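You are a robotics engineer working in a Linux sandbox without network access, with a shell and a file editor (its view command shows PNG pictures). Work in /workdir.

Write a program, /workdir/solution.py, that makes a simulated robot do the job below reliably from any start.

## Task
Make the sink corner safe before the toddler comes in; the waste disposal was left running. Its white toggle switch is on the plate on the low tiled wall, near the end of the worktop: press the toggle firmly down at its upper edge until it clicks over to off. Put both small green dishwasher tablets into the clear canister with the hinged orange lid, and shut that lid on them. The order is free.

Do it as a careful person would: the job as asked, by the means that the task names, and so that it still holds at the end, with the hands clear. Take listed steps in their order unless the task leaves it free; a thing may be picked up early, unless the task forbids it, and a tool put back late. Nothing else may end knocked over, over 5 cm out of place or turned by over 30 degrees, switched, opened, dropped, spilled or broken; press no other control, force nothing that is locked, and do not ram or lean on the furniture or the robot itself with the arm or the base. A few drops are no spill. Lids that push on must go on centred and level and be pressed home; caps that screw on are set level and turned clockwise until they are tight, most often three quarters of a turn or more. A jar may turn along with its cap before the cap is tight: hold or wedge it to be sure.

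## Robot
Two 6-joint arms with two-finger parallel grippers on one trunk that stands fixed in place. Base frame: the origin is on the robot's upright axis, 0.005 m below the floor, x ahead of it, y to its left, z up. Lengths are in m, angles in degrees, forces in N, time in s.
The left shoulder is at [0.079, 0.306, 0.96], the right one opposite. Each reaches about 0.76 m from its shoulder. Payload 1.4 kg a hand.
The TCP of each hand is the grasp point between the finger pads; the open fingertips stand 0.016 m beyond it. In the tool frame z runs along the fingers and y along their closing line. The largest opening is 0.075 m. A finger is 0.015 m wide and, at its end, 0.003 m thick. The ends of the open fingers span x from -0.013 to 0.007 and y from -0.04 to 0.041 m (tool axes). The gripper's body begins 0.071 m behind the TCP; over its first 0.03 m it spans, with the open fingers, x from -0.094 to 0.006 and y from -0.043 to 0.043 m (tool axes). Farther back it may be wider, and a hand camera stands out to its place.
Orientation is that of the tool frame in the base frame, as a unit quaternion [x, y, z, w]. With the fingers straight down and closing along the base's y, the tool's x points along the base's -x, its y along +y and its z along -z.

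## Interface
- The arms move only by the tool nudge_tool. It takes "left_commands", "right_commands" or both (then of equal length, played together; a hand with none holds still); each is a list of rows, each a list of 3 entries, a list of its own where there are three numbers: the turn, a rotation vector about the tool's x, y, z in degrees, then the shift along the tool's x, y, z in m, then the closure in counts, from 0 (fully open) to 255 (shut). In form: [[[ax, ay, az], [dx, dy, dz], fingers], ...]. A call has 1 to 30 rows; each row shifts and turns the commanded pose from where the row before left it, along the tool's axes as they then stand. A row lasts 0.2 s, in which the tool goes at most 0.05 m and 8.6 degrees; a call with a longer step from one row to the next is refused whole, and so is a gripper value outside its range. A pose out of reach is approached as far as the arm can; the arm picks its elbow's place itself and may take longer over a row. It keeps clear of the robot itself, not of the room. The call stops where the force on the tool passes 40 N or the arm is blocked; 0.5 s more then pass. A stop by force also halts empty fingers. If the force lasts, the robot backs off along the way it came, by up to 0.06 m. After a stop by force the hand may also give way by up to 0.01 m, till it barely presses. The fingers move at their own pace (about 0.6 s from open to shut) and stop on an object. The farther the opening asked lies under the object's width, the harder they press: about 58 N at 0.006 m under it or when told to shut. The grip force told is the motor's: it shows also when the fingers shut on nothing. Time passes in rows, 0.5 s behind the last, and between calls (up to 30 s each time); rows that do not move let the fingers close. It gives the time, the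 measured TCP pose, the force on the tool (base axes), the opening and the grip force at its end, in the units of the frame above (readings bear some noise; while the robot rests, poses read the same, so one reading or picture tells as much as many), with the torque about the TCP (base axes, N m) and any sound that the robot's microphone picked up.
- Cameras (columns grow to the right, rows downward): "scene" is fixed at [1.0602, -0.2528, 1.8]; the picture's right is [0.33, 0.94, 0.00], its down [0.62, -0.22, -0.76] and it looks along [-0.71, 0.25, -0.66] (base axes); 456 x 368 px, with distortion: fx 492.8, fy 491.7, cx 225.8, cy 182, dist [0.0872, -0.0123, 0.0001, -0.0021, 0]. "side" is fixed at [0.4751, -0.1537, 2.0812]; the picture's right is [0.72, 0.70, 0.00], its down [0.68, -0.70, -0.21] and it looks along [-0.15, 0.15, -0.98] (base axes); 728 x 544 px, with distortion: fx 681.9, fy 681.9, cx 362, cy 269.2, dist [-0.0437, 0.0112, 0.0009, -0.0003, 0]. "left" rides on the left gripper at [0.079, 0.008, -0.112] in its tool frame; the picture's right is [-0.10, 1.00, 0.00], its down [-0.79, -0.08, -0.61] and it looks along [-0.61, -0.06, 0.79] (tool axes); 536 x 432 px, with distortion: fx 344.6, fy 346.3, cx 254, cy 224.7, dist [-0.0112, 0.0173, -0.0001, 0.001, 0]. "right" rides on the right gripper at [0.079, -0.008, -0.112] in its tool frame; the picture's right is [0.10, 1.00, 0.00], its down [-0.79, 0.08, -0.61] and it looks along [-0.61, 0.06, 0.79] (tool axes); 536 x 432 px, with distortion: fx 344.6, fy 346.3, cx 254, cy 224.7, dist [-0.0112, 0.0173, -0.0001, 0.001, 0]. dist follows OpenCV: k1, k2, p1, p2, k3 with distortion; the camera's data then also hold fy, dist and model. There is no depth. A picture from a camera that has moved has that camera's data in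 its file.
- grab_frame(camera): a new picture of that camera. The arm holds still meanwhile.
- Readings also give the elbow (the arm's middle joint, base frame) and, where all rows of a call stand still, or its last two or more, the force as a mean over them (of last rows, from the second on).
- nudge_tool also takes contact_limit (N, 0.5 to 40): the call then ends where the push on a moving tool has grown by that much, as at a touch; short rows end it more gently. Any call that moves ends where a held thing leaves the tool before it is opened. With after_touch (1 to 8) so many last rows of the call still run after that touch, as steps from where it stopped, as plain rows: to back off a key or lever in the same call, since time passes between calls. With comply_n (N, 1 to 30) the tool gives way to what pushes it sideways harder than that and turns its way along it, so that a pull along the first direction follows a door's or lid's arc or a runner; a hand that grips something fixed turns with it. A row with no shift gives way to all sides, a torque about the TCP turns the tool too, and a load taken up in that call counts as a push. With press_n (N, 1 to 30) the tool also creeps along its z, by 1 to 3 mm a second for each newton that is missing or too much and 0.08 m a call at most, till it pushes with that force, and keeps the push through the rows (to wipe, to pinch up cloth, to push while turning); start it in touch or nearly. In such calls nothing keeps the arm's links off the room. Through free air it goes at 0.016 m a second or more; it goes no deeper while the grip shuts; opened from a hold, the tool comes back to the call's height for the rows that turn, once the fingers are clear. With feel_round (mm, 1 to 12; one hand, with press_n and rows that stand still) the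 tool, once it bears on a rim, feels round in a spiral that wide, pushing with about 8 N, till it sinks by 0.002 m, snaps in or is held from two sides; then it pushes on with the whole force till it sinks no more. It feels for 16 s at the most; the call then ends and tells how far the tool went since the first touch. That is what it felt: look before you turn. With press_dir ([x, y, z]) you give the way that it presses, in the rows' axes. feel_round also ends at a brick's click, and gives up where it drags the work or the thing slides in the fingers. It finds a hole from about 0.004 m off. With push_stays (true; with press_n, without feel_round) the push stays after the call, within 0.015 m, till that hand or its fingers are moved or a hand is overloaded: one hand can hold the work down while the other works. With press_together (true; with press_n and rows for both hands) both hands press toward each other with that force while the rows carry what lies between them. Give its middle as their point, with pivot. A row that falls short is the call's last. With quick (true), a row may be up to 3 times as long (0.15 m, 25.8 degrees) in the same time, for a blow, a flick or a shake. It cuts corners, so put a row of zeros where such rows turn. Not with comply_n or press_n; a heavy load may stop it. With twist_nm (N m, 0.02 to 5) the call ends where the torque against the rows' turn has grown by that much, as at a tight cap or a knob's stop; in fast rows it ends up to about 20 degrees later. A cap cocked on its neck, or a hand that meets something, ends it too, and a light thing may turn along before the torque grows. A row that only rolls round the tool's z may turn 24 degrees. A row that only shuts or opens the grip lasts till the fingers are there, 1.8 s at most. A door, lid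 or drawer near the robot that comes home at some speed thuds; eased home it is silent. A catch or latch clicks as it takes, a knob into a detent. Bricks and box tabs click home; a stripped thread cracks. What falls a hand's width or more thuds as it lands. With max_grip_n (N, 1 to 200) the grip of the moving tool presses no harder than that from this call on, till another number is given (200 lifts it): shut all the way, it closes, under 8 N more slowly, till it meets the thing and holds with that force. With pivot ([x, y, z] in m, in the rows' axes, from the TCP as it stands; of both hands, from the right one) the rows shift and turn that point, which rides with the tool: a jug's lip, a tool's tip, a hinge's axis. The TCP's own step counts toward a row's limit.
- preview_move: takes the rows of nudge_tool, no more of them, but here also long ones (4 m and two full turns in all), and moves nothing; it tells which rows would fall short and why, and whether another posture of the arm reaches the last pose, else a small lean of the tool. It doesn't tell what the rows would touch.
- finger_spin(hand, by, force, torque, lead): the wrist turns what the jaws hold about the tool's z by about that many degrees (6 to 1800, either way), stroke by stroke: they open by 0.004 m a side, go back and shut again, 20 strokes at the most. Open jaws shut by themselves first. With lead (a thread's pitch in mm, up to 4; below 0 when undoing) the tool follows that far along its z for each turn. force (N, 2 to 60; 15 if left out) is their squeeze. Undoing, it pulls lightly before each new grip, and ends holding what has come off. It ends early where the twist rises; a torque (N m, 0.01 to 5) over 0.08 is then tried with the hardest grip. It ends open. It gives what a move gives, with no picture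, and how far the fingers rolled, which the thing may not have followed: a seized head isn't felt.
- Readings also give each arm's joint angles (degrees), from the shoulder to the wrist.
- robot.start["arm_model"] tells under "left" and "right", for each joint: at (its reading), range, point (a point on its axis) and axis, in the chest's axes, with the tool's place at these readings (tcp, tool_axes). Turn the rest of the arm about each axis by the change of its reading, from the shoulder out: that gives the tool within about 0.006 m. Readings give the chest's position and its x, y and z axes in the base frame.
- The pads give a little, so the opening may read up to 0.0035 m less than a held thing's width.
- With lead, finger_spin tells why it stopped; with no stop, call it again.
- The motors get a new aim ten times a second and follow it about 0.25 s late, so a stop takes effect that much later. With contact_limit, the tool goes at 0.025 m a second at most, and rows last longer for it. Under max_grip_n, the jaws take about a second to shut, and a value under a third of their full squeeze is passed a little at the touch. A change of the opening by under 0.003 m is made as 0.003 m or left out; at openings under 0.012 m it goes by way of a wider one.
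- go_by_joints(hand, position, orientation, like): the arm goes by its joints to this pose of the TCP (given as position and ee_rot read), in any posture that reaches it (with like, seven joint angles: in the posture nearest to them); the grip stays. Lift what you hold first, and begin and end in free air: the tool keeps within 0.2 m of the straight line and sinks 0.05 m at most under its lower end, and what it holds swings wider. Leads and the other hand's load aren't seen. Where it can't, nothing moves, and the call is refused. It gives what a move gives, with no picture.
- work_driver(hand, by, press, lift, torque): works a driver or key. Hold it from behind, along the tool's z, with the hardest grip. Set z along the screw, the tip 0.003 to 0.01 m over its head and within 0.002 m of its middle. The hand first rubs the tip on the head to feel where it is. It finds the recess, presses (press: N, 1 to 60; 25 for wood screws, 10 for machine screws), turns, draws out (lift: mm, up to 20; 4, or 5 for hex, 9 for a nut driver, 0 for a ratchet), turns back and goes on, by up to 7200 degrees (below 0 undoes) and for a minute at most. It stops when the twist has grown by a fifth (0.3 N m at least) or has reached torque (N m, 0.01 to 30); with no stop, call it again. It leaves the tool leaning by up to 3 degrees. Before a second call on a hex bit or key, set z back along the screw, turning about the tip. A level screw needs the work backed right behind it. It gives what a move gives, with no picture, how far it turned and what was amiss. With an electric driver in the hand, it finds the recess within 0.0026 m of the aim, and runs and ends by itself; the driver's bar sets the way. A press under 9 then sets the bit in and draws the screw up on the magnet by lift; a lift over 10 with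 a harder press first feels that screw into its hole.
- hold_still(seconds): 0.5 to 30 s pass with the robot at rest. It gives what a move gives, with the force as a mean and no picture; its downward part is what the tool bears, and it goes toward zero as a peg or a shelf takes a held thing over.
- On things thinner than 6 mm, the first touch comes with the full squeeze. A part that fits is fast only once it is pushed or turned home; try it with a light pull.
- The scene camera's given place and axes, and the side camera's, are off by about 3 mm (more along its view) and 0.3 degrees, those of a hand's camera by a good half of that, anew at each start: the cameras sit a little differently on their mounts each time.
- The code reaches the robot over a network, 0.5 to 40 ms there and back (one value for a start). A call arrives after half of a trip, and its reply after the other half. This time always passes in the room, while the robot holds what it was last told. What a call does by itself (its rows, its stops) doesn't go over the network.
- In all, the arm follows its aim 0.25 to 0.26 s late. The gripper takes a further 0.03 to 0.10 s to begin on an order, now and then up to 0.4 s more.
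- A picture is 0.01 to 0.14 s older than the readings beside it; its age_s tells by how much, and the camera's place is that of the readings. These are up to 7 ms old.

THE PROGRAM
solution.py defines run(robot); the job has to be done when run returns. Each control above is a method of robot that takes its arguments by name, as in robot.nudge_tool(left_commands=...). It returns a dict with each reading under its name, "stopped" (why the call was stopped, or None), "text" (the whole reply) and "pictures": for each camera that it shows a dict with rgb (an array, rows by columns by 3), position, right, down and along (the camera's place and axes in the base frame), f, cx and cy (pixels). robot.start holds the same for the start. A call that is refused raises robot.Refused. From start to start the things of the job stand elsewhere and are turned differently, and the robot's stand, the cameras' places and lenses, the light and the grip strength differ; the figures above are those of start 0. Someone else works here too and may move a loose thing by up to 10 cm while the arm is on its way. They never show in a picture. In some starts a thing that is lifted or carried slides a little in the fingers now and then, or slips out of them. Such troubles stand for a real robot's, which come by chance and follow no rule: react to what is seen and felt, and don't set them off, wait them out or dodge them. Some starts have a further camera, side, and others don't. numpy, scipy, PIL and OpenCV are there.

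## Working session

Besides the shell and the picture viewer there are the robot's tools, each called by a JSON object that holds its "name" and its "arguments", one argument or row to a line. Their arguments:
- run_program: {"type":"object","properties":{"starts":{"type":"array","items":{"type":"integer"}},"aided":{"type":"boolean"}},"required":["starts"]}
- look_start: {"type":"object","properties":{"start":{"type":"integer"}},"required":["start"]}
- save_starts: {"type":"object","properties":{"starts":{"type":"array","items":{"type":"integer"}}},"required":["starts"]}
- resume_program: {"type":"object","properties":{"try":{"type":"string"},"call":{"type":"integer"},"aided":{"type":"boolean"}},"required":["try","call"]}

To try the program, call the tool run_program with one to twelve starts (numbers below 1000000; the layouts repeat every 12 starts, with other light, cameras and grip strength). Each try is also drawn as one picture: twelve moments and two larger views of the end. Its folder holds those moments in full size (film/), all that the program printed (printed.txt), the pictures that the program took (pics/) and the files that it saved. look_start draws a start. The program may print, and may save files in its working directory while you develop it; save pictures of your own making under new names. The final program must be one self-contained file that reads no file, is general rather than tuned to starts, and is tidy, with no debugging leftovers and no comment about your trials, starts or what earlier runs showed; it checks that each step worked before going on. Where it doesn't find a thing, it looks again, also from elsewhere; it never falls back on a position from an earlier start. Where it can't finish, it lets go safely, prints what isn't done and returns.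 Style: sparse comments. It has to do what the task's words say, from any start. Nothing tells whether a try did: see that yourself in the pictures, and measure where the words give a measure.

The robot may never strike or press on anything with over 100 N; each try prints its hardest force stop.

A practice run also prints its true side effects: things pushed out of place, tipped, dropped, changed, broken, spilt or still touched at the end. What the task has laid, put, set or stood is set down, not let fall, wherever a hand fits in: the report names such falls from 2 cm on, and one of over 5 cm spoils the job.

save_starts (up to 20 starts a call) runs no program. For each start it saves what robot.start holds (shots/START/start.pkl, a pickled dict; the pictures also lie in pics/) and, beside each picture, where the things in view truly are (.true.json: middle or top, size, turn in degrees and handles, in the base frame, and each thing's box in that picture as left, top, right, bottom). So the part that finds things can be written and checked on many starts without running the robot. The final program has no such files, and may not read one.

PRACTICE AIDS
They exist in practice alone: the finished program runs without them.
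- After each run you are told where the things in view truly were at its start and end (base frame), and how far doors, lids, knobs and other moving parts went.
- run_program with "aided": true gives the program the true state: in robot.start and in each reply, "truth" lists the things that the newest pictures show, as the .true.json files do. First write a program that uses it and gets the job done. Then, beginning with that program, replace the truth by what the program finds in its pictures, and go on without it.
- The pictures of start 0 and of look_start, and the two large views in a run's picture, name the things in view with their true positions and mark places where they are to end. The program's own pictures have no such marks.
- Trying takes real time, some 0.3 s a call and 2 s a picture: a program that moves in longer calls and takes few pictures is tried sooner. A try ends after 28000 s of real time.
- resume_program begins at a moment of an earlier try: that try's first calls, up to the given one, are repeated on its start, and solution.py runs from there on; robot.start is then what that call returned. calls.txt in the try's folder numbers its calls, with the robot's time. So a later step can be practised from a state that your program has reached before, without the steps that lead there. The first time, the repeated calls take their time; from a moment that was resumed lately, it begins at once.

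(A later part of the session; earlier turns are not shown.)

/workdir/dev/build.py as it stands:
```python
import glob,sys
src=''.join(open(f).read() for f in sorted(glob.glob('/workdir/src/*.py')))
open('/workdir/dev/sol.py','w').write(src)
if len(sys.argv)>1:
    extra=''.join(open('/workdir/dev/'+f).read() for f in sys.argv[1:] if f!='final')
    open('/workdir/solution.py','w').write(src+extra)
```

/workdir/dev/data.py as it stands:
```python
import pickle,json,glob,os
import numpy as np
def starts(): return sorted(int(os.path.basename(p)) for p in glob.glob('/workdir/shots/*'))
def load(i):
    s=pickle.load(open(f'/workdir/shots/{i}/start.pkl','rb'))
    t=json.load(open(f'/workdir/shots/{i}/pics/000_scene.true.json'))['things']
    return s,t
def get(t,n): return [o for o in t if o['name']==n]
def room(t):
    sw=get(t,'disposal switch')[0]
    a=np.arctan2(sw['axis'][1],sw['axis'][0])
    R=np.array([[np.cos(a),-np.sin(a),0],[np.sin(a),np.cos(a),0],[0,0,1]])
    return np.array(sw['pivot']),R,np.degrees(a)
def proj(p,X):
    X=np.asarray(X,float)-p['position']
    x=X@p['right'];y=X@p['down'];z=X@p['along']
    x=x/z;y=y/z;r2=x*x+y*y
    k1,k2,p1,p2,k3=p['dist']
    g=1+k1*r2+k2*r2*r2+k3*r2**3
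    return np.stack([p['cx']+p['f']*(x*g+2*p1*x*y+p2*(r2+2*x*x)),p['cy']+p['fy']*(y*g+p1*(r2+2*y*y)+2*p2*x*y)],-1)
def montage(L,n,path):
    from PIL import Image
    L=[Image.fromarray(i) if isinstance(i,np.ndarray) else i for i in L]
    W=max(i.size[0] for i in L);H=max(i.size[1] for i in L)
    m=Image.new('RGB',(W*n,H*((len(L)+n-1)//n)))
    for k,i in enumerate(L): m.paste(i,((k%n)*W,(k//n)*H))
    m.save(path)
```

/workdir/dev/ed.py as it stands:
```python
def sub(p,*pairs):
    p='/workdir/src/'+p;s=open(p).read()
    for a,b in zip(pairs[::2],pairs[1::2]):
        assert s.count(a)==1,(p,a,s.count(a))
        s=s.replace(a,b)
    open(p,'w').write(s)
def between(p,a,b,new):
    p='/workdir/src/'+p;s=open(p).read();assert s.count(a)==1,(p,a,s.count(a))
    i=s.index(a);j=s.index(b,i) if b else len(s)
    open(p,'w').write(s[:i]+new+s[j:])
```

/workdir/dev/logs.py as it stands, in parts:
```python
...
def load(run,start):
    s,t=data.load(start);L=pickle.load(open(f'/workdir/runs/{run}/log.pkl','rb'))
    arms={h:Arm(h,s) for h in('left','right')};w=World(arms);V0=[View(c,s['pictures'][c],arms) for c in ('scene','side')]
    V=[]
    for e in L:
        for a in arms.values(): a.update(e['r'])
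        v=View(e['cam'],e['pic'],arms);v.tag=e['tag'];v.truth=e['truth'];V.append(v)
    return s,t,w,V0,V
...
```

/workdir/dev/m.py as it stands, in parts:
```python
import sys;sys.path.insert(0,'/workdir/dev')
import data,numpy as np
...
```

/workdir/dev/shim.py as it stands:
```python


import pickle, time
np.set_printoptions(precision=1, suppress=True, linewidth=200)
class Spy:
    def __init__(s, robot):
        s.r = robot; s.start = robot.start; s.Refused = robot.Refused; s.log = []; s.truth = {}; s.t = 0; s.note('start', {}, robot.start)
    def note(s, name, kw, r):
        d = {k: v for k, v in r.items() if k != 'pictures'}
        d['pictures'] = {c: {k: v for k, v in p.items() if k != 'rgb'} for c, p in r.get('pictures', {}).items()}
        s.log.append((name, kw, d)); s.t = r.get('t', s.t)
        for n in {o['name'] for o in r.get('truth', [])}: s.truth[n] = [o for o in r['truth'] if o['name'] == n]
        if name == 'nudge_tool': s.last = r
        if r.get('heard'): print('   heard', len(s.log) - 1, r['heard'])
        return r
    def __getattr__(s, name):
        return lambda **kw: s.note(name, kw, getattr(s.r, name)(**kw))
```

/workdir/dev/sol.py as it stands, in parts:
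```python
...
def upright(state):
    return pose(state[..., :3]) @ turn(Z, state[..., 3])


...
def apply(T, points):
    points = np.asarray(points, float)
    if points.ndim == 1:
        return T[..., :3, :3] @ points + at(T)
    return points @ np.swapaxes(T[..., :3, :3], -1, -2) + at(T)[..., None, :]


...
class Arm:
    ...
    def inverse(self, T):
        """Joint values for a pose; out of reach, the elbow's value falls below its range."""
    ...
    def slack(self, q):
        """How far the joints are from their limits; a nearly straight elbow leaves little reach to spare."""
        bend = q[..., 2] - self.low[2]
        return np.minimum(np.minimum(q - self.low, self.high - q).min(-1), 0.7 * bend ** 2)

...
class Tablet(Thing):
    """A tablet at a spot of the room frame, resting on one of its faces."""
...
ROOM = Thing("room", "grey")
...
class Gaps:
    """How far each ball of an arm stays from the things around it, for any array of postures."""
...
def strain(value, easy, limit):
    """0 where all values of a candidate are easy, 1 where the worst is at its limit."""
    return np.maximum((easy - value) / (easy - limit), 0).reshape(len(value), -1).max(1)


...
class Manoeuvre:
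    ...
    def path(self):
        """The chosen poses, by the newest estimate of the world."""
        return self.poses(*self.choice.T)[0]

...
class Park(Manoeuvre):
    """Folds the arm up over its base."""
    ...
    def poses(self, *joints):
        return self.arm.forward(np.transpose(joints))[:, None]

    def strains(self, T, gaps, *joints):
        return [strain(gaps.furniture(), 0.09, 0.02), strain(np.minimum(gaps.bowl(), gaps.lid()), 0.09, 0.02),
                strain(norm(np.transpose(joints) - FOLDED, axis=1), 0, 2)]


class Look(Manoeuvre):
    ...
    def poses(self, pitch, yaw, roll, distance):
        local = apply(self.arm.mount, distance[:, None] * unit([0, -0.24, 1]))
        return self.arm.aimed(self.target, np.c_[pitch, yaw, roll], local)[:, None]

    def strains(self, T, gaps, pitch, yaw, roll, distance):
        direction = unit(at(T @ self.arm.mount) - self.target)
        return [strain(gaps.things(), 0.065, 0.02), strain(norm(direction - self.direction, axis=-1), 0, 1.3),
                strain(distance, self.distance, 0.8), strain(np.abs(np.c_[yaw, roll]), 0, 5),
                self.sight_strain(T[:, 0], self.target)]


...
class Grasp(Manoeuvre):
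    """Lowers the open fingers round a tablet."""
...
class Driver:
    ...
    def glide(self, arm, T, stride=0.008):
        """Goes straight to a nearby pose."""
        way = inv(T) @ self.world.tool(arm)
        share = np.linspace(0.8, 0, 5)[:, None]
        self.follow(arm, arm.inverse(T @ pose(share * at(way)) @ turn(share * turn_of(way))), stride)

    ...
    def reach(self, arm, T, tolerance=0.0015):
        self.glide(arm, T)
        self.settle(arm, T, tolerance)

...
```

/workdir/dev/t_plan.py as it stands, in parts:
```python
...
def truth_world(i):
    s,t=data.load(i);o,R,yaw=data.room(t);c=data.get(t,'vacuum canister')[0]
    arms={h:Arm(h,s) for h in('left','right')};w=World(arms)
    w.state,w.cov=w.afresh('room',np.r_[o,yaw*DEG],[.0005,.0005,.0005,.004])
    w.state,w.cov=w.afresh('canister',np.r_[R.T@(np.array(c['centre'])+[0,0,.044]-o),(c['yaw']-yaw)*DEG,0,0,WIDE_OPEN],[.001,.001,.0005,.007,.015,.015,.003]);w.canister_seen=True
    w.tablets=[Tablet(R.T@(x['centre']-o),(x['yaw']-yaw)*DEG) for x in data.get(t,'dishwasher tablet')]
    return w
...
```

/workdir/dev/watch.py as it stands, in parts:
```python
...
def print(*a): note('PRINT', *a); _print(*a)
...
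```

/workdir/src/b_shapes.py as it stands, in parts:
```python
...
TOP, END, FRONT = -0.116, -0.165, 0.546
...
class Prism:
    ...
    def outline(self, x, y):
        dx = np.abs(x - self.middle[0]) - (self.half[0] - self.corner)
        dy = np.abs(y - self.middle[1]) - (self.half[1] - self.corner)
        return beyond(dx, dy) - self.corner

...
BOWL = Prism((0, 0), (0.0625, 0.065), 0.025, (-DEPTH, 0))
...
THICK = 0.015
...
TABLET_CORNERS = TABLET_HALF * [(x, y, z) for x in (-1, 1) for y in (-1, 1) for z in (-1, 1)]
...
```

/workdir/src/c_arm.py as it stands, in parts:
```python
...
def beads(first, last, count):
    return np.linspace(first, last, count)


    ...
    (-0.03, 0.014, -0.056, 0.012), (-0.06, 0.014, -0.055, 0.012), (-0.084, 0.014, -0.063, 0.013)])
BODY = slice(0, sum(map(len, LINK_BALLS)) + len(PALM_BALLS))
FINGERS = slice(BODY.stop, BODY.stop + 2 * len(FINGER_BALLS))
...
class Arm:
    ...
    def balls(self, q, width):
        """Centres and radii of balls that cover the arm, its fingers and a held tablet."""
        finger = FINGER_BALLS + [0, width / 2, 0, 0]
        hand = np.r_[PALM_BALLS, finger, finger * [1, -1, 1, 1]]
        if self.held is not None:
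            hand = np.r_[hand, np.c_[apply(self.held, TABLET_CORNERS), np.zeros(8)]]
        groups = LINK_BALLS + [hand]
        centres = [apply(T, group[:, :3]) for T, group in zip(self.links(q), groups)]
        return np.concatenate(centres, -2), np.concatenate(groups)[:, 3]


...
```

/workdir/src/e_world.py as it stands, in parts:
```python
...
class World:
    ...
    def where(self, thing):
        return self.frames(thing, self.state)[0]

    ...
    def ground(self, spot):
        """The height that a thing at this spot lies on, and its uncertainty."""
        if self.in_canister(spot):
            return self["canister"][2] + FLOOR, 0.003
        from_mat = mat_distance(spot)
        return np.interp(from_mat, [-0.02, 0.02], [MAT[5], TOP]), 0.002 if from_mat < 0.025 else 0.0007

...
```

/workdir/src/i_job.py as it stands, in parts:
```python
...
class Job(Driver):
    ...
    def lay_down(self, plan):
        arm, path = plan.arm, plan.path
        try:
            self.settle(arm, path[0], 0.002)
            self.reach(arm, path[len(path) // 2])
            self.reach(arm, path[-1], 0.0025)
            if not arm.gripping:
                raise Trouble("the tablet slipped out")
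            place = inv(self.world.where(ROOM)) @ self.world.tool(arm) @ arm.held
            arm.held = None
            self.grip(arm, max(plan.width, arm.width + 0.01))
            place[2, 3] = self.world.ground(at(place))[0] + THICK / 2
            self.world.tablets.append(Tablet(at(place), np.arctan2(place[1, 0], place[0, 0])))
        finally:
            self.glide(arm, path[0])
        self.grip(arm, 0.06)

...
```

```bash
cd /workdir && cat > /tmp/e2.py <<'E'
import sys; sys.path.insert(0,'/workdir/dev')
from ed import *
sub('c_arm.py','hand = np.r_[hand, np.c_[apply(self.held, TABLET_CORNERS), np.zeros(8)]]','hand = np.r_[hand, np.c_[apply(self.held, TABLET_BALLS[:, :3]), TABLET_BALLS[:, 3]]]',
'BODY = slice','TABLET_BALLS = np.r_[beads((-0.01, 0, 0, THICK / 2), (0.01, 0, 0, THICK / 2), 3), np.c_[TABLET_CORNERS, np.zeros(8)]]\nBODY = slice')
sub('i_job.py','''            self.reach(arm, path[-1], 0.0025)
''','''            self.glide(arm, path[-1], 0.005)
''')
E
python3 /tmp/e2.py; grep -h -B1 -E "grip (left|right) (3[0-9]|4[0-9]) " runs/013*/notes.txt runs/012_start{1,2,23}/notes.txt | cut -c1-150; grep -h toggle runs/01[23]*/notes.txt; grep -h PRINT runs/013*/notes.txt | grep -v heard
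```

```text
 79   165   settled [0, 0, 2] trim [ 0.3  0.2  0.  -0.4  0.2  0.2]
 80   167   grip left 38 38.4 true tablet in tool [5, -3, 17]
--
128   248   settled [6, -3, 9] trim [ 0.1  2.5  1.1  3.9 -0.1 -0. ]
129   249   grip left 48 48.3 true tablet in tool [-11, -1, 7]
--
 95   176   settled [0, 0, 0] trim [ 0.   0.2  0.8 -1.   0.  -0.4]
 96   177   grip left 39 38.4 true tablet in tool [4, 0, 13]
--
170   307   settled [1, 0, 1] trim [-0.2 -0.1  0.5 -0.8 -0.2 -0.2]
171   308   grip left 48 48.4 true tablet in tool [6, -2, 10]
--
225   389   settled [-2, 0, -1] trim [ 0.2  0.6 -0.  -0.2  0.1  0.5]
226   391   grip right 38 38.4 true tablet in tool [11, 1, 16]
--
 98   176   settled [0, 0, -1] trim [-0.3  0.9 -0.8  0.3 -0.4 -0.1]
 99   177   grip left 38 38.4 true tablet in tool [22, -6, 16]
--
145   246   settled [4, -3, 4] trim [-0.4  1.4  0.5  1.2 -0.7 -0.3]
146   247   grip left 38 38.4 true tablet in tool [11, -2, 4]
--
 84   161   settled [1, -1, 0] trim [-0.2  0.7 -0.6 -0.  -0.3 -0.1]
 85   162   grip left 48 48.3 true tablet in tool [2, 0, 19]
--
147   244   settled [2, -2, 2] trim [-0.2  0.5  0.7  3.1 -0.6 -0.3]
148   245   grip left 41 41.4 true tablet in tool [12, 5, 15]
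--
 87   177   settled [-1, 1, 2] trim [ 0.1  0.3  0.1 -0.5 -0.2  0.2]
 88   180   grip left 38 38.2 true tablet in tool [9, 4, 19]
--
133   251   settled [5, -4, 9] trim [-0.2  2.6  1.4  2.5 -0.8  0.5]
134   253   grip left 48 48.2 true tablet in tool [-16, -3, 10]
--
 95   170   settled [0, -1, 0] trim [-0.2  0.4  0.1 -0.5 -0.2 -0.4]
 96   172   grip left 38 38.2 true tablet in tool [13, -8, 25]
--
133   231   settled [-1, 0, -1] trim [ 0.1  0.7  0.2 -0.6 -0.1  0.1]
134   232   grip left 40 40.3 true tablet in tool [12, -11, 16]
--
 92   176   settled [-1, -1, 1] trim [-0.1 -0.1  0.6 -0.6 -0.2 -0. ]
 93   177   grip right 38 38.4 true tablet in tool [15, 3, 19]
--
150   257   settled [0, -1, 1] trim [ 0.1  1.1 -1.3  0.3 -0.   0.2]
151   258   grip left 46 45.2 true tablet in tool [23, 8, 18]
--
 78   166   settled [0, 0, 1] trim [ 0.2  0.6 -0.7 -0.3  0.3  0.3]
 79   167   grip left 38 37.4 true tablet in tool [19, -4, 27]
--
125   245   settled [2, 0, 0] trim [ 0.2  1.2 -1.1  0.1  0.3  0.5]
126   246   grip left 43 42.3 true tablet in tool [11, 0, 7]
--
 68   140   settled [-1, 1, 1] trim [-0.1  0.9 -0.5 -0.1 -0.2 -0.5]
 69   142   grip left 38 38.5 true tablet in tool [16, 0, 23]
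--
124   226   settled [-1, 0, -1] trim [-0.3  0.5  0.3 -0.6 -0.4 -0.4]
125   227   grip left 43 42.5 true tablet in tool [6, -1, 22]
 47   110 toggle 0.23
 39   101 toggle 0.23
 35    87 toggle 0.21
 35    88 toggle 0.23
 42   101 toggle 0.12
 44   105 toggle 0.24
 36    91 toggle 0.27
 45   103 toggle 0.18
 42   108 toggle 0.10
 41    95 toggle 0.26
```

```bash
cd /workdir && python3 dev/build.py shim.py watch.py
```

```text
(no output)
```

{"name": "run_program", "arguments": {
  "starts": [500002,500007,731456,88211,240019,999903,612340,45678],
  "aided": true
}}

```text
start 500002: the program ran to its end; ended at 309 s after 166 calls; force stops 0; side effects: none; picture: runs/014_start500002/film.png
truly, at the start (base frame, m): disposal switch middle [0.553, -0.251, 1.041], turned to 40.0 degrees (shut 0.0, open 40.0); dishwasher tablet middle [0.666, 0.255, 0.929], turned 126.0 degrees; vacuum canister middle [0.498, -0.037, 0.97], turned -122.0 degrees; dishwasher tablet middle [0.562, 0.265, 0.929], turned -40.0 degrees; vacuum canister lid middle [0.573, -0.089, 1.077], turned to 100.0 degrees (shut 0.0, open 100.0); dishwasher start button middle [0.436, 0.265, 0.797], slid to -0.0 (shut 0.0, open 0.002); cocoa tin middle [-0.038, -0.587, 1.031], turned -148.0 degrees; shelf riser middle [0.492, -0.425, 1.236], turned 95.0 degrees; drying mat middle [0.57, 0.047, 0.924], its own corners [[0.762, -0.049, 0.926], [0.755, 0.151, 0.926], [0.377, 0.133, 0.924], [0.4, -0.067, 0.925]], 100% lying open; medicine basket middle [0.492, -0.425, 1.398], turned 95.0 degrees; pill bottle middle [0.477, -0.384, 1.371], turned 110.0 degrees; pill bottle middle [0.483, -0.524, 1.371], turned 119.0 degrees; pill bottle middle [0.482, -0.477, 1.379], turned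 92.0 degrees; pill bottle middle [0.477, -0.431, 1.389], turned 95.0 degrees; pill bottle middle [0.521, -0.427, 1.374], turned 120.0 degrees; travel tumbler middle [0.634, -0.433, 1.231], turned 95.0 degrees
truly, at the end (base frame, m): disposal switch middle [0.553, -0.251, 1.032], turned to -0.0 degrees (shut 0.0, open 40.0); dishwasher tablet middle [0.493, -0.048, 0.954], turned 150.0 degrees; vacuum canister middle [0.497, -0.037, 0.969], turned -122.0 degrees; dishwasher tablet middle [0.506, -0.05, 0.938], turned -25.0 degrees; vacuum canister lid middle [0.495, -0.037, 1.024], turned to -0.0 degrees (shut 0.0, open 100.0); vacuum canister release button middle [0.451, -0.051, 1.031], slid to -0.0 (shut 0.0, open 0.004); vacuum indicator peg middle [0.489, 0.01, 1.035], slid to -0.0 (shut 0.0, open 0.01); vacuum canister pump middle [0.506, -0.045, 1.099], slid to -0.0 (shut 0.0, open 0.03); shelf riser middle [0.492, -0.425, 1.236], turned 95.0 degrees; drying mat middle [0.57, 0.047, 0.924], its own corners [[0.762, -0.049, 0.926], [0.755, 0.151, 0.926], [0.377, 0.133, 0.924], [0.4, -0.067, 0.925]], 100% lying open; pill bottle middle [0.477, -0.384, 1.371], turned 110.0 degrees; medicine basket middle [0.492, -0.425, 1.398], turned 95.0 degrees; pill bottle middle [0.477, -0.431, 1.389], turned 95.0 degrees; pill bottle middle [0.522, -0.38, 1.379], turned 116.0 degrees; travel tumbler middle [0.634, -0.433, 1.231], turned 95.0 degrees; pill bottle cap middle [0.477, -0.384, 1.409], turned 110.0 degrees
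truly, parts that move: disposal switch turns from 0 (shut) to 40 (open) degrees: 40 at the start, -0 to 40 on the way, -0 at the end; vacuum canister lid turns from 0 (shut) to 100 (open) degrees: 100 at the start, -0 to 100 on the way, -0 at the end; dishwasher start button slides from 0 (shut) to 2 (open) mm: -0 at the start, -0 to -0 on the way, -0 at the end; vacuum canister pump slides from 0 (shut) to 30 (open) mm: -0 at the start, -0 to -0 on the way, -0 at the end; dishwasher program dial turns from 0 (shut) to 240 (open) degrees: 0 at the start, 0 to 0 on the way, 0 at the end; dishwasher power button slides from 0 (shut) to 2 (open) mm: -0 at the start, -0 to -0 on the way, -0 at the end; vacuum canister release button slides from 0 (shut) to 4 (open) mm: -0 at the start, -0 to -0 on the way, -0 at the end; vacuum indicator peg slides from 0 (shut) to 10 (open) mm: -0 at the start, -0 to -0 on the way, -0 at the end
   heard 33 click
   heard 151 thud

start 500007: the program ran to its end; ended at 320 s after 171 calls; force stops 0; side effects: none; picture: runs/014_start500007/film.png
truly, at the start (base frame, m): disposal switch middle [0.551, -0.315, 1.041], turned to 40.0 degrees (shut 0.0, open 40.0); dishwasher tablet middle [0.671, 0.185, 0.929], turned 34.0 degrees; vacuum canister middle [0.493, 0.02, 0.97], turned -21.0 degrees; dishwasher tablet middle [0.46, 0.196, 0.929], turned -150.0 degrees; vacuum canister lid middle [0.525, 0.102, 1.08], turned to 100.0 degrees (shut 0.0, open 100.0); dishwasher start button middle [0.488, 0.21, 0.798], slid to -0.0 (shut 0.0, open 0.002); vacuum canister pump middle [0.552, 0.169, 1.054], slid to -0.0 (shut 0.0, open 0.03); vacuum indicator peg middle [0.497, 0.129, 1.107], slid to -0.0 (shut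 0.0, open 0.01); vacuum canister release button middle [0.563, 0.101, 1.108], slid to -0.0 (shut 0.0, open 0.004); drying mat middle [0.593, -0.018, 0.925], its own corners [[0.782, -0.124, 0.926], [0.775, 0.075, 0.926], [0.427, 0.082, 0.925], [0.405, -0.102, 0.925]], 95% lying open; dishwasher program dial middle [0.766, 0.214, 0.804], turned to 0.0 degrees (shut 0.0, open 240.0)
truly, at the end (base frame, m): disposal switch middle [0.551, -0.315, 1.033], turned to -0.0 degrees (shut 0.0, open 40.0); dishwasher tablet middle [0.498, 0.028, 0.942], turned 72.0 degrees; vacuum canister middle [0.493, 0.019, 0.97], turned -22.0 degrees; dishwasher tablet middle [0.485, -0.007, 0.942], turned -111.0 degrees; vacuum canister lid middle [0.492, 0.017, 1.025], turned to -0.0 degrees (shut 0.0, open 100.0); vacuum canister pump middle [0.496, 0.028, 1.1], slid to -0.0 (shut 0.0, open 0.03); vacuum indicator peg middle [0.448, 0.002, 1.034], slid to -0.0 (shut 0.0, open 0.01); dishwasher start button middle [0.488, 0.21, 0.798], slid to -0.0 (shut 0.0, open 0.002); vacuum canister release button middle [0.514, -0.024, 1.032], slid to -0.0 (shut 0.0, open 0.004); shelf riser middle [0.473, -0.482, 1.237], turned 89.0 degrees; pill bottle middle [0.462, -0.439, 1.372], turned 104.0 degrees; medicine basket middle [0.473, -0.482, 1.399], turned 89.0 degrees; travel tumbler middle [0.613, -0.504, 1.232], turned 89.0 degrees; pill bottle middle [0.507, -0.44, 1.379], turned 110.0 degrees; pill bottle middle [0.457, -0.486, 1.389], turned 89.0 degrees; drying mat middle [0.593, -0.018, 0.925], its own corners [[0.782, -0.124, 0.926], [0.775, 0.075, 0.926], [0.428, 0.082, 0.925], [0.405, -0.103, 0.925]], 95% lying open
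truly, parts that move: disposal switch turns from 0 (shut) to 40 (open) degrees: 40 at the start, -0 to 40 on the way, -0 at the end; vacuum canister lid turns from 0 (shut) to 100 (open) degrees: 100 at the start, -0 to 100 on the way, -0 at the end; dishwasher start button slides from 0 (shut) to 2 (open) mm: -0 at the start, -0 to -0 on the way, -0 at the end; vacuum canister pump slides from 0 (shut) to 30 (open) mm: -0 at the start, -0 to -0 on the way, -0 at the end; vacuum indicator peg slides from 0 (shut) to 10 (open) mm: -0 at the start, -0 to -0 on the way, -0 at the end; vacuum canister release button slides from 0 (shut) to 4 (open) mm: -0 at the start, -0 to -0 on the way, -0 at the end; dishwasher program dial turns from 0 (shut) to 240 (open) degrees: 0 at the start, 0 to 0 on the way, 0 at the end; dishwasher power button slides from 0 (shut) to 2 (open) mm: -0 at the start, -0 to -0 on the way, -0 at the end
   heard 37 click
   heard 157 thud

start 731456: the program ran to its end; ended at 299 s after 144 calls; force stops 0; side effects: none; picture: runs/014_start731456/film.png
truly, at the start (base frame, m): disposal switch middle [0.494, -0.308, 1.041], turned to 40.0 degrees (shut 0.0, open 40.0); dishwasher tablet middle [0.591, 0.204, 0.93], turned -16.0 degrees; vacuum canister middle [0.53, 0.054, 0.971], turned -27.0 degrees; dishwasher tablet middle [0.389, 0.163, 0.93], turned 180.0 degrees; vacuum canister lid middle [0.57, 0.134, 1.079], turned to 100.0 degrees (shut 0.0, open 100.0); dishwasher start button middle [0.462, 0.22, 0.798], slid to -0.0 (shut 0.0, open 0.002); vacuum canister pump middle [0.603, 0.197, 1.053], slid to -0.0 (shut 0.0, open 0.03); vacuum indicator peg middle [0.545, 0.164, 1.106], slid to -0.0 (shut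 0.0, open 0.01); vacuum canister release button middle [0.607, 0.128, 1.108], slid to -0.0 (shut 0.0, open 0.004); drying mat middle [0.558, -0.009, 0.925], its own corners [[0.732, -0.132, 0.927], [0.751, 0.064, 0.927], [0.413, 0.108, 0.925], [0.363, -0.084, 0.925]], 95% lying open
truly, at the end (base frame, m): disposal switch middle [0.494, -0.308, 1.033], turned to -0.0 degrees (shut 0.0, open 40.0); dishwasher tablet middle [0.513, 0.086, 0.94], turned -96.0 degrees; vacuum canister middle [0.53, 0.053, 0.971], turned -27.0 degrees; dishwasher tablet middle [0.538, 0.033, 0.94], turned 158.0 degrees; vacuum canister lid middle [0.528, 0.051, 1.025], turned to -0.0 degrees (shut 0.0, open 100.0); pill bottle middle [0.398, -0.427, 1.372], turned 101.0 degrees; pill bottle cap middle [0.398, -0.427, 1.409], turned 101.0 degrees; pill bottle middle [0.39, -0.473, 1.39], turned 85.0 degrees; shelf riser middle [0.406, -0.47, 1.237], turned 86.0 degrees; medicine basket middle [0.406, -0.47, 1.399], turned 86.0 degrees; pill bottle middle [0.443, -0.43, 1.38], turned 107.0 degrees; pill bottle cap middle [0.39, -0.473, 1.444], turned 85.0 degrees; pill bottle middle [0.387, -0.52, 1.38], turned 82.0 degrees; pill bottle middle [0.435, -0.476, 1.375], turned 110.0 degrees; pill bottle cap middle [0.443, -0.43, 1.424], turned 107.0 degrees; vacuum indicator peg middle [0.482, 0.041, 1.035], slid to -0.0 (shut 0.0, open 0.01)
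truly, parts that move: disposal switch turns from 0 (shut) to 40 (open) degrees: 40 at the start, -0 to 40 on the way, -0 at the end; vacuum canister lid turns from 0 (shut) to 100 (open) degrees: 100 at the start, -0 to 100 on the way, -0 at the end; dishwasher start button slides from 0 (shut) to 2 (open) mm: -0 at the start, -0 to -0 on the way, -0 at the end; vacuum canister pump slides from 0 (shut) to 30 (open) mm: -0 at the start, -0 to -0 on the way, -0 at the end; vacuum indicator peg slides from 0 (shut) to 10 (open) mm: -0 at the start, -0 to -0 on the way, -0 at the end; vacuum canister release button slides from 0 (shut) to 4 (open) mm: -0 at the start, -0 to -0 on the way, -0 at the end; dishwasher program dial turns from 0 (shut) to 240 (open) degrees: 0 at the start, 0 to 0 on the way, 0 at the end
   heard 38 click
   heard 130 thud

start 88211: the program ran to its end; ended at 298 s after 144 calls; force stops 0; side effects: none; picture: runs/014_start88211/film.png
truly, at the start (base frame, m): disposal switch middle [0.815, -0.121, 1.035], turned to 40.0 degrees (shut 0.0, open 40.0); dishwasher tablet middle [0.585, 0.37, 0.923], turned -165.0 degrees; vacuum canister middle [0.539, 0.03, 0.964], turned 134.0 degrees; dishwasher tablet middle [0.478, 0.155, 0.923], turned 170.0 degrees; vacuum canister lid middle [0.476, -0.031, 1.073], turned to 100.0 degrees (shut 0.0, open 100.0); vacuum canister pump middle [0.425, -0.081, 1.047], slid to -0.0 (shut 0.0, open 0.03); dishwasher program dial middle [0.586, 0.403, 0.797], turned to 0.0 degrees (shut 0.0, open 240.0); drying mat middle [0.627, 0.116, 0.918], its own corners [[0.838, 0.168, 0.92], [0.703, 0.311, 0.92], [0.441, 0.06, 0.918], [0.557, -0.075, 0.918]], 95% lying open
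truly, at the end (base frame, m): disposal switch middle [0.815, -0.121, 1.026], turned to -0.0 degrees (shut 0.0, open 40.0); dishwasher tablet middle [0.554, 0.039, 0.934], turned 141.0 degrees; vacuum canister middle [0.54, 0.031, 0.964], turned 134.0 degrees; dishwasher tablet middle [0.559, 0.041, 0.949], turned 148.0 degrees; vacuum canister lid middle [0.542, 0.033, 1.019], turned to -0.0 degrees (shut 0.0, open 100.0); vacuum canister release button middle [0.538, 0.08, 1.026], slid to -0.0 (shut 0.0, open 0.004); vacuum canister pump middle [0.533, 0.024, 1.094], slid to -0.0 (shut 0.0, open 0.03); vacuum indicator peg middle [0.588, 0.028, 1.028], slid to -0.0 (shut 0.0, open 0.01); drying mat middle [0.627, 0.116, 0.918], its own corners [[0.838, 0.168, 0.92], [0.703, 0.311, 0.92], [0.439, 0.059, 0.918], [0.557, -0.075, 0.918]], 95% lying open; dishwasher program dial middle [0.586, 0.403, 0.797], turned to 0.0 degrees (shut 0.0, open 240.0); pacifier middle [0.751, 0.195, 0.939], turned 121.0 degrees
truly, parts that move: disposal switch turns from 0 (shut) to 40 (open) degrees: 40 at the start, -0 to 40 on the way, -0 at the end; vacuum canister lid turns from 0 (shut) to 100 (open) degrees: 100 at the start, -0 to 100 on the way, -0 at the end; vacuum canister pump slides from 0 (shut) to 30 (open) mm: -0 at the start, -0 to -0 on the way, -0 at the end; dishwasher program dial turns from 0 (shut) to 240 (open) degrees: 0 at the start, 0 to 0 on the way, 0 at the end; dishwasher power button slides from 0 (shut) to 2 (open) mm: -0 at the start, -0 to -0 on the way, -0 at the end; vacuum canister release button slides from 0 (shut) to 4 (open) mm: -0 at the start, -0 to -0 on the way, -0 at the end; vacuum indicator peg slides from 0 (shut) to 10 (open) mm: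 -0 at the start, -0 to -0 on the way, -0 at the end
   heard 41 click
   heard 129 thud

start 240019: the program ran to its end; ended at 327 s after 192 calls; force stops 0; side effects: none; picture: runs/014_start240019/film.png
truly, at the start (base frame, m): disposal switch middle [0.495, -0.325, 1.034], turned to 40.0 degrees (shut 0.0, open 40.0); dishwasher tablet middle [0.699, 0.192, 0.923], turned 121.0 degrees; vacuum canister middle [0.452, -0.011, 0.964], turned -153.0 degrees; dishwasher tablet middle [0.507, 0.179, 0.923], turned -119.0 degrees; vacuum canister lid middle [0.492, -0.089, 1.073], turned to 100.0 degrees (shut 0.0, open 100.0); dishwasher start button middle [0.395, 0.195, 0.791], slid to -0.0 (shut 0.0, open 0.002); shelf riser middle [0.429, -0.497, 1.23], turned 93.0 degrees; medicine basket middle [0.429, -0.497, 1.392], turned 93.0 degrees; pill bottle middle [0.415, -0.455, 1.365], turned 108.0 degrees; travel tumbler middle [0.57, -0.509, 1.225], turned 93.0 degrees; cocoa tin middle [-0.106, -0.641, 1.025], turned -149.0 degrees; pill bottle middle [0.413, -0.502, 1.383], turned 93.0 degrees; pill bottle middle [0.417, -0.549, 1.373], turned 90.0 degrees; pill bottle middle [0.458, -0.5, 1.368], turned 118.0 degrees; pill bottle middle [0.461, -0.453, 1.373], turned 114.0 degrees; drying mat middle [0.519, -0.027, 0.918], its own corners [[0.717, -0.112, 0.92], [0.693, 0.08, 0.92], [0.347, 0.069, 0.918], [0.342, -0.128, 0.918]], 94% lying open
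truly, at the end (base frame, m): disposal switch middle [0.495, -0.325, 1.026], turned to -0.0 degrees (shut 0.0, open 40.0); dishwasher tablet middle [0.438, -0.025, 0.939], turned 124.0 degrees; vacuum canister middle [0.452, -0.01, 0.964], turned -153.0 degrees; dishwasher tablet middle [0.47, 0.002, 0.933], turned -143.0 degrees; vacuum canister lid middle [0.451, -0.008, 1.019], turned to -0.0 degrees (shut 0.0, open 100.0); vacuum canister pump middle [0.456, -0.018, 1.094], slid to -0.0 (shut 0.0, open 0.03); vacuum indicator peg middle [0.469, 0.036, 1.028], slid to -0.0 (shut 0.0, open 0.01); vacuum canister release button middle [0.405, 0.003, 1.025], slid to -0.0 (shut 0.0, open 0.004); pill bottle middle [0.415, -0.455, 1.365], turned 108.0 degrees; shelf riser middle [0.429, -0.497, 1.23], turned 93.0 degrees; pill bottle middle [0.461, -0.453, 1.373], turned 114.0 degrees; pill bottle cap middle [0.415, -0.455, 1.403], turned 108.0 degrees; medicine basket middle [0.429, -0.497, 1.392], turned 93.0 degrees; pill bottle cap middle [0.461, -0.453, 1.418], turned 114.0 degrees; pill bottle middle [0.413, -0.502, 1.383], turned 93.0 degrees; pill bottle middle [0.458, -0.5, 1.368], turned 118.0 degrees
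truly, parts that move: disposal switch turns from 0 (shut) to 40 (open) degrees: 40 at the start, -0 to 40 on the way, -0 at the end; vacuum canister lid turns from 0 (shut) to 100 (open) degrees: 100 at the start, -0 to 100 on the way, -0 at the end; dishwasher start button slides from 0 (shut) to 2 (open) mm: -0 at the start, -0 to -0 on the way, -0 at the end; vacuum canister pump slides from 0 (shut) to 30 (open) mm: -0 at the start, -0 to -0 on the way, -0 at the end; dishwasher program dial turns from 0 (shut) to 240 (open) degrees: 0 at the start, 0 to 0 on the way, 0 at the end; dishwasher power button slides from 0 (shut) to 2 (open) mm: -0 at the start, -0 to -0 on the way, -0 at the end; vacuum canister release button slides from 0 (shut) to 4 (open) mm: -0 at the start, -0 to -0 on the way, -0 at the end; vacuum indicator peg slides from 0 (shut) to 10 (open) mm: -0 at the start, -0 to -0 on the way, -0 at the end
   heard 45 click
   heard 178 thud

start 999903: the program ran to its end; ended at 298 s after 151 calls; force stops 0; side effects: none; picture: runs/014_start999903/film.png
truly, at the start (base frame, m): disposal switch middle [0.551, -0.315, 1.038], turned to 40.0 degrees (shut 0.0, open 40.0); dishwasher tablet middle [0.671, 0.185, 0.926], turned 34.0 degrees; vacuum canister middle [0.508, 0.02, 0.968], turned -28.0 degrees; dishwasher tablet middle [0.46, 0.196, 0.926], turned -150.0 degrees; vacuum canister lid middle [0.55, 0.1, 1.076], turned to 100.0 degrees (shut 0.0, open 100.0); vacuum canister pump middle [0.583, 0.163, 1.048], slid to -0.0 (shut 0.0, open 0.03); vacuum indicator peg middle [0.525, 0.131, 1.103], slid to -0.0 (shut 0.0, open 0.01); vacuum canister release button middle [0.587, 0.094, 1.104], slid to -0.0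 (shut 0.0, open 0.004); drying mat middle [0.598, -0.018, 0.922], its own corners [[0.782, -0.128, 0.923], [0.779, 0.073, 0.923], [0.45, 0.09, 0.922], [0.405, -0.091, 0.922]], 93% lying open
truly, at the end (base frame, m): disposal switch middle [0.551, -0.315, 1.03], turned to -0.0 degrees (shut 0.0, open 40.0); vacuum canister middle [0.507, 0.018, 0.968], turned -28.0 degrees; dishwasher tablet middle [0.499, 0.011, 0.941], turned 133.0 degrees; vacuum canister lid middle [0.506, 0.016, 1.022], turned to -0.0 degrees (shut 0.0, open 100.0); vacuum indicator peg middle [0.46, 0.007, 1.032], slid to -0.0 (shut 0.0, open 0.01); vacuum canister pump middle [0.512, 0.027, 1.098], slid to -0.0 (shut 0.0, open 0.03); shelf riser middle [0.473, -0.482, 1.234], turned 89.0 degrees; vacuum canister release button middle [0.523, -0.027, 1.03], slid to -0.0 (shut 0.0, open 0.004); pill bottle middle [0.462, -0.439, 1.369], turned 104.0 degrees; medicine basket middle [0.473, -0.482, 1.396], turned 89.0 degrees; pill bottle middle [0.507, -0.44, 1.376], turned 110.0 degrees; travel tumbler middle [0.613, -0.504, 1.229], turned 89.0 degrees; pill bottle middle [0.457, -0.486, 1.386], turned 89.0 degrees; drying mat middle [0.598, -0.018, 0.922], its own corners [[0.782, -0.128, 0.923], [0.779, 0.073, 0.923], [0.451, 0.089, 0.922], [0.405, -0.091, 0.922]], 93% lying open; pill bottle middle [0.501, -0.487, 1.371], turned 114.0 degrees; pill bottle cap middle [0.462, -0.439, 1.406], turned 104.0 degrees
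truly, parts that move: disposal switch turns from 0 (shut) to 40 (open) degrees: 40 at the start, -0 to 40 on the way, -0 at the end; vacuum canister lid turns from 0 (shut) to 100 (open) degrees: 100 at the start, -0 to 100 on the way, -0 at the end; vacuum canister pump slides from 0 (shut) to 30 (open) mm: -0 at the start, -0 to -0 on the way, -0 at the end; vacuum indicator peg slides from 0 (shut) to 10 (open) mm: -0 at the start, -0 to -0 on the way, -0 at the end; vacuum canister release button slides from 0 (shut) to 4 (open) mm: -0 at the start, -0 to -0 on the way, -0 at the end
   heard 40 click
   heard 137 thud

start 612340: the program ran to its end; ended at 311 s after 158 calls; force stops 0; side effects: none; picture: runs/014_start612340/film.png
truly, at the start (base frame, m): disposal switch middle [0.812, -0.174, 1.024], turned to 40.0 degrees (shut 0.0, open 40.0); dishwasher tablet middle [0.605, 0.244, 0.912], turned -93.0 degrees; vacuum canister middle [0.572, 0.028, 0.954], turned -59.0 degrees; dishwasher tablet middle [0.439, 0.106, 0.912], turned -151.0 degrees; vacuum canister lid middle [0.647, 0.074, 1.063], turned to 100.0 degrees (shut 0.0, open 100.0); dishwasher start button middle [0.412, 0.172, 0.781], slid to -0.0 (shut 0.0, open 0.002); dishwasher program dial middle [0.615, 0.362, 0.787], turned to 0.0 degrees (shut 0.0, open 240.0); drying mat middle [0.64, 0.068, 0.908], its own corners [[0.851, 0.114, 0.911], [0.72, 0.262, 0.91], [0.447, 0.034, 0.908], [0.559, -0.125, 0.908]], 97% lying open; vacuum indicator peg middle [0.641, 0.112, 1.091], slid to -0.0 (shut 0.0, open 0.01); vacuum canister pump middle [0.708, 0.111, 1.037], slid to -0.0 (shut 0.0, open 0.03); pacifier middle [0.763, 0.143, 0.93], turned 140.0 degrees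; vacuum canister release button middle [0.676, 0.05, 1.091], slid to -0.0 (shut 0.0, open 0.004)
truly, at the end (base frame, m): disposal switch middle [0.812, -0.174, 1.016], turned to -0.0 degrees (shut 0.0, open 40.0); vacuum canister middle [0.571, 0.028, 0.953], turned -59.0 degrees; dishwasher tablet middle [0.592, 0.036, 0.923], turned 129.0 degrees; vacuum canister lid middle [0.568, 0.026, 1.008], turned to -0.0 degrees (shut 0.0, open 100.0); vacuum indicator peg middle [0.524, 0.042, 1.017], slid to -0.0 (shut 0.0, open 0.01); vacuum canister pump middle [0.579, 0.033, 1.083], slid to -0.0 (shut 0.0, open 0.03); vacuum canister release button middle [0.562, -0.02, 1.015], slid to -0.0 (shut 0.0, open 0.004); drying mat middle [0.639, 0.068, 0.908], its own corners [[0.851, 0.114, 0.911], [0.72, 0.262, 0.91], [0.446, 0.033, 0.908], [0.559, -0.125, 0.908]], 97% lying open
truly, parts that move: disposal switch turns from 0 (shut) to 40 (open) degrees: 40 at the start, -0 to 40 on the way, -0 at the end; vacuum canister lid turns from 0 (shut) to 100 (open) degrees: 100 at the start, -0 to 100 on the way, -0 at the end; dishwasher start button slides from 0 (shut) to 2 (open) mm: -0 at the start, -0 to -0 on the way, -0 at the end; dishwasher program dial turns from 0 (shut) to 240 (open) degrees: 0 at the start, 0 to 0 on the way, 0 at the end; vacuum indicator peg slides from 0 (shut) to 10 (open) mm: -0 at the start, -0 to -0 on the way, -0 at the end; vacuum canister pump slides from 0 (shut) to 30 (open) mm: -0 at the start, -0 to -0 on the way, -0 at the end; vacuum canister release button slides from 0 (shut) to 4 (open) mm: -0 at the start, -0 to -0 on the way, -0 at the end; dishwasher power button slides from 0 (shut) to 2 (open) mm: -0 at the start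, -0 to -0 on the way, -0 at the end
   heard 39 click
   heard 143 thud

start 45678: the program ran to its end; ended at 277 s after 134 calls; force stops 0; side effects: none; picture: runs/014_start45678/film.png
truly, at the start (base frame, m): disposal switch middle [0.482, -0.315, 1.038], turned to 40.0 degrees (shut 0.0, open 40.0); dishwasher tablet middle [0.694, 0.191, 0.927], turned 144.0 degrees; vacuum canister middle [0.524, -0.06, 0.968], turned 101.0 degrees; dishwasher tablet middle [0.527, 0.143, 0.927], turned 23.0 degrees; vacuum canister lid middle [0.438, -0.075, 1.078], turned to 100.0 degrees (shut 0.0, open 100.0); vacuum canister pump middle [0.368, -0.089, 1.053], slid to -0.0 (shut 0.0, open 0.03); dishwasher start button middle [0.439, 0.213, 0.795], slid to -0.0 (shut 0.0, open 0.002); vacuum indicator peg middle [0.431, -0.113, 1.107], slid to -0.0 (shut 0.0, open 0.01); vacuum canister release button middle [0.419, -0.042, 1.106], slid to -0.0 (shut 0.0, open 0.004); dishwasher program dial middle [0.717, 0.206, 0.801], turned to 0.0 degrees (shut 0.0, open 240.0); drying mat middle [0.543, -0.025, 0.922], its own corners [[0.709, -0.149, 0.924], [0.738, 0.05, 0.924], [0.364, 0.081, 0.922], [0.371, -0.12, 0.922]], 96% lying open; dishwasher power button middle [0.774, 0.193, 0.795], slid to -0.0 (shut 0.0, open 0.002); bottle nipple middle [0.691, -0.24, 0.947], turned 87.0 degrees; pacifier middle [0.68, -0.071, 0.944], turned 86.0 degrees; shelf riser middle [0.397, -0.478, 1.234], turned 87.0 degrees; travel tumbler middle [0.536, -0.506, 1.229], turned 87.0 degrees
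truly, at the end (base frame, m): disposal switch middle [0.482, -0.315, 1.03], turned to -0.0 degrees (shut 0.0, open 40.0); vacuum canister middle [0.525, -0.061, 0.968], turned 101.0 degrees; vacuum canister lid middle [0.529, -0.059, 1.023], turned to -0.0 degrees (shut 0.0, open 100.0); pill bottle middle [0.388, -0.436, 1.369], turned 102.0 degrees; pill bottle cap middle [0.388, -0.436, 1.406], turned 102.0 degrees; shelf riser middle [0.397, -0.478, 1.234], turned 87.0 degrees; pill bottle middle [0.433, -0.438, 1.377], turned 108.0 degrees; medicine basket middle [0.397, -0.478, 1.396], turned 87.0 degrees; pill bottle middle [0.381, -0.482, 1.387], turned 86.0 degrees; pill bottle cap middle [0.433, -0.438, 1.421], turned 108.0 degrees; pill bottle middle [0.425, -0.484, 1.372], turned 112.0 degrees; pill bottle cap middle [0.381, -0.482, 1.441], turned 86.0 degrees; pill bottle middle [0.379, -0.529, 1.377], turned 83.0 degrees; pill bottle cap middle [0.425, -0.484, 1.411], turned 112.0 degrees; vacuum canister pump middle [0.518, -0.061, 1.098], slid to -0.0 (shut 0.0, open 0.03); pill bottle cap middle [0.379, -0.529, 1.421], turned 83.0 degrees
truly, parts that move: disposal switch turns from 0 (shut) to 40 (open) degrees: 40 at the start, -0 to 40 on the way, -0 at the end; vacuum canister lid turns from 0 (shut) to 100 (open) degrees: 100 at the start, -0 to 100 on the way, -0 at the end; vacuum canister pump slides from 0 (shut) to 30 (open) mm: -0 at the start, -0 to -0 on the way, -0 at the end; dishwasher start button slides from 0 (shut) to 2 (open) mm: -0 at the start, -0 to -0 on the way, -0 at the end; vacuum indicator peg slides from 0 (shut) to 10 (open) mm: -0 at the start, -0 to -0 on the way, -0 at the end; vacuum canister release button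 slides from 0 (shut) to 4 (open) mm: -0 at the start, -0 to -0 on the way, -0 at the end; dishwasher program dial turns from 0 (shut) to 240 (open) degrees: 0 at the start, 0 to 0 on the way, 0 at the end; dishwasher power button slides from 0 (shut) to 2 (open) mm: -0 at the start, -0 to -0 on the way, -0 at the end
   heard 30 click
   heard 120 thud
```

```bash
cd /workdir && cat > dev/chk.py <<'E'
import pickle,sys,glob,numpy as np
for run in sorted(sum([glob.glob(f'/workdir/runs/{a}*') for a in sys.argv[1:]],[])):
    L=pickle.load(open(f'{run}/log.pkl','rb'));last={};lk={};out=[];tabs='';can=None
    for k,(n,kw,d) in enumerate(L):
        for o in d.get('truth',[]):
            if o['name'] in('vacuum canister','pacifier','bottle nipple'):
                c=np.r_[np.array(o['centre'])*1e3,o['yaw']];nm=o['name']
                if nm in last and np.abs(c-last[nm]).max()>2.5: out.append(f"{lk[nm]}-{k} {nm[-8:]} {(c-last[nm]).round().astype(int).tolist()}");last[nm]=c
                last.setdefault(nm,c);lk[nm]=k
        t=[o for o in d.get('truth',[]) if o['name']=='dishwasher tablet']
        if len(t)==2: tabs=f"{k}: "+str([(np.array(o['centre'])*1e3-last['vacuum canister'][:3]).round().astype(int).tolist() for o in t])
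    print(run.split('/')[-1],tabs,'; '.join(out))
E
python3 dev/chk.py 013 014;  grep -h -E "grip (left|right) 0 .*true" runs/014*/notes.txt | cut -c1-80 | paste - - | awk '{print $6,$11,$12,$13," -> ",$19,$24,$25,$26}' | head -40
```

```text
013_start27 145: [[3, -21, -16], [12, -23, -31]] 129-130 canister [-3, 1, 0, -1]
013_start29 256: [[24, 3, -14], [22, -2, -29]] 
013_start30 165: [[4, 10, -31], [33, 11, -31]] 
013_start31 179: [[16, -16, -31], [-6, 27, -31]] 
013_start33 151: [[15, -25, -17], [16, -31, -32]] 134-135 canister [-12, 2, 0, -2]
013_start34 166: [[-2, -8, -16], [2, -8, -31]] 
014_start240019 192: [[-14, -14, -25], [18, 13, -31]] 
014_start45678 122: [[31, 11, -16], [32, 12, -31]] 
014_start500002 166: [[-5, -11, -16], [8, -13, -32]] 
014_start500007 171: [[5, 8, -28], [-8, -27, -28]] 
014_start612340 153: [[18, 3, -16], [20, 8, -31]] 
014_start731456 144: [[-17, 32, -31], [8, -21, -31]] 
014_start88211 144: [[15, 9, -30], [20, 11, -15]] 
014_start999903 139: [[-3, -20, -14], [-9, -9, -27]] 
35.5 [1, -6, 13]  ->  35.5 [3, -2, 15]
25.5 [-2, 1, 16]  ->  25.5 [-1, 1, 21]
25.4 [5, 3, 8]  ->  25.4 [4, -4, 10]
25.4 [11, 2, -2]  ->  25.4 [5, -4, 4]
25.4 [12, 1, 8]  ->  25.4 [9, -1, 8]
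25.4 [7, -1, 5]  ->  25.2 [8, -2, 13]
35.4 [4, -1, 12]  ->  35.4 [4, -4, 14]
35.7 [12, 1, 4]  ->  35.7 [10, -3, 5]
25.5 [9, 1, 9]  ->  25.5 [3, -3, 12]
35.6 [3, -6, 12]  ->  35.6 [2, -2, 11]
25.4 [5, -7, 8]  ->  25.4 [2, -7, 8]
25.4 [-5, -11, 1]  ->  25.4 [5, -7, -4]
25.6 [0, -5, 8]  ->  25.6 [-1, -2, 6]
25.6 [3, -2, 9]  ->  25.6 [1, -2, 7]
25.4 [3, -8, 9]  ->  25.4 [1, -4, 11]
35.5 [7, 3, 5]  ->  35.5 [6, -1, 8]
```

```bash
cd /workdir/dev && export OMP_NUM_THREADS=1 OPENBLAS_NUM_THREADS=1; cat > t_cover.py <<'E'
from t_plan import *
import pickle
def one(i):
    w=truth_world(i);A=list(w.arms.values());R=np.random.default_rng(i);out=[]
    for a in A: a.home=a.inverse(Park(w,a).path[0]);a.read=a.home
    orig=list(w.tablets)
    while len(out)<40:
        t=orig[len(out)%2];an=R.uniform(0,7);s=t.spot+R.uniform(.04,.1)*np.array([np.cos(an),np.sin(an),0])
        c=apply(inv(upright(w['canister'])),s)
        if s[0]<END+.02 or s[1]>FRONT-.015 or BOWL.outline(c[0],c[1])<.022: continue
        s[2]=w.ground(s)[0]+THICK/2;n=Tablet(s,R.uniform(0,7));w.tablets=[n]
        g=min((Grasp(w,a,n) for a in A),key=lambda g:g.cost)
        x=g.choice;T=g.poses(*x.T);q=g.arm.inverse(T)
        st=np.array([strain(g.arm.slack(q).min(1),.2,0),*g.strains(T,Gaps(w,g.arm,q,g.width),*x.T)]).ravel()
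        out.append((i,s,n.yaw,g.cost,BOWL.outline(c[0],c[1]),st,min(norm((apply(w.where(ROOM),s)-a.base)[:2]) for a in A)))
    return out
if __name__=='__main__':
    from multiprocessing import Pool
    O=sum(Pool(2).map(one,range(12)),[]);pickle.dump(O,open('/tmp/cover.pkl','wb'))
    print(len(O),[(np.array([o[3] for o in O])>c).sum() for c in(1,3,8,16,99)])
    for o in O:
        if o[3]>8: print(o[0],(o[1][:2]*1e3).round(),'%.0f'%min(o[3],999),'bowl %.0f reach %.2f'%(o[4]*1e3,o[6]),np.flatnonzero(o[5]>1),o[5].max().round(1))
E
time python3 t_cover.py
```

```text
480 [np.int64(75), np.int64(22), np.int64(13), np.int64(11), np.int64(4)]
1 [158. 442.] 21 bowl 198 reach 0.73 [6] 1.3
4 [139. 369.] 31 bowl 153 reach 0.69 [1 3] 1.4
4 [173. 410.] 40 bowl 191 reach 0.72 [1] 1.6
4 [207. 419.] 67 bowl 225 reach 0.75 [1] 2.2
7 [281. 474.] 157 bowl 278 reach 0.77 [1 6] 3.4
7 [282. 484.] 92 bowl 283 reach 0.77 [1 6] 2.3
7 [230. 469.] 11 bowl 230 reach 0.72 [1 6] 1.1
7 [307. 511.] 999 bowl 317 reach 0.80 [0 1 6] 3.9
7 [291. 529.] 77 bowl 310 reach 0.78 [1] 2.4
7 [289. 508.] 77 bowl 299 reach 0.78 [1] 2.3
7 [286. 443.] 219 bowl 270 reach 0.77 [1] 4.8
7 [269. 491.] 8 bowl 274 reach 0.76 [1] 1.1
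7 [282. 471.] 206 bowl 278 reach 0.77 [1] 4.6
real	3m54.347s
user	7m2.294s
sys	0m5.503s
```

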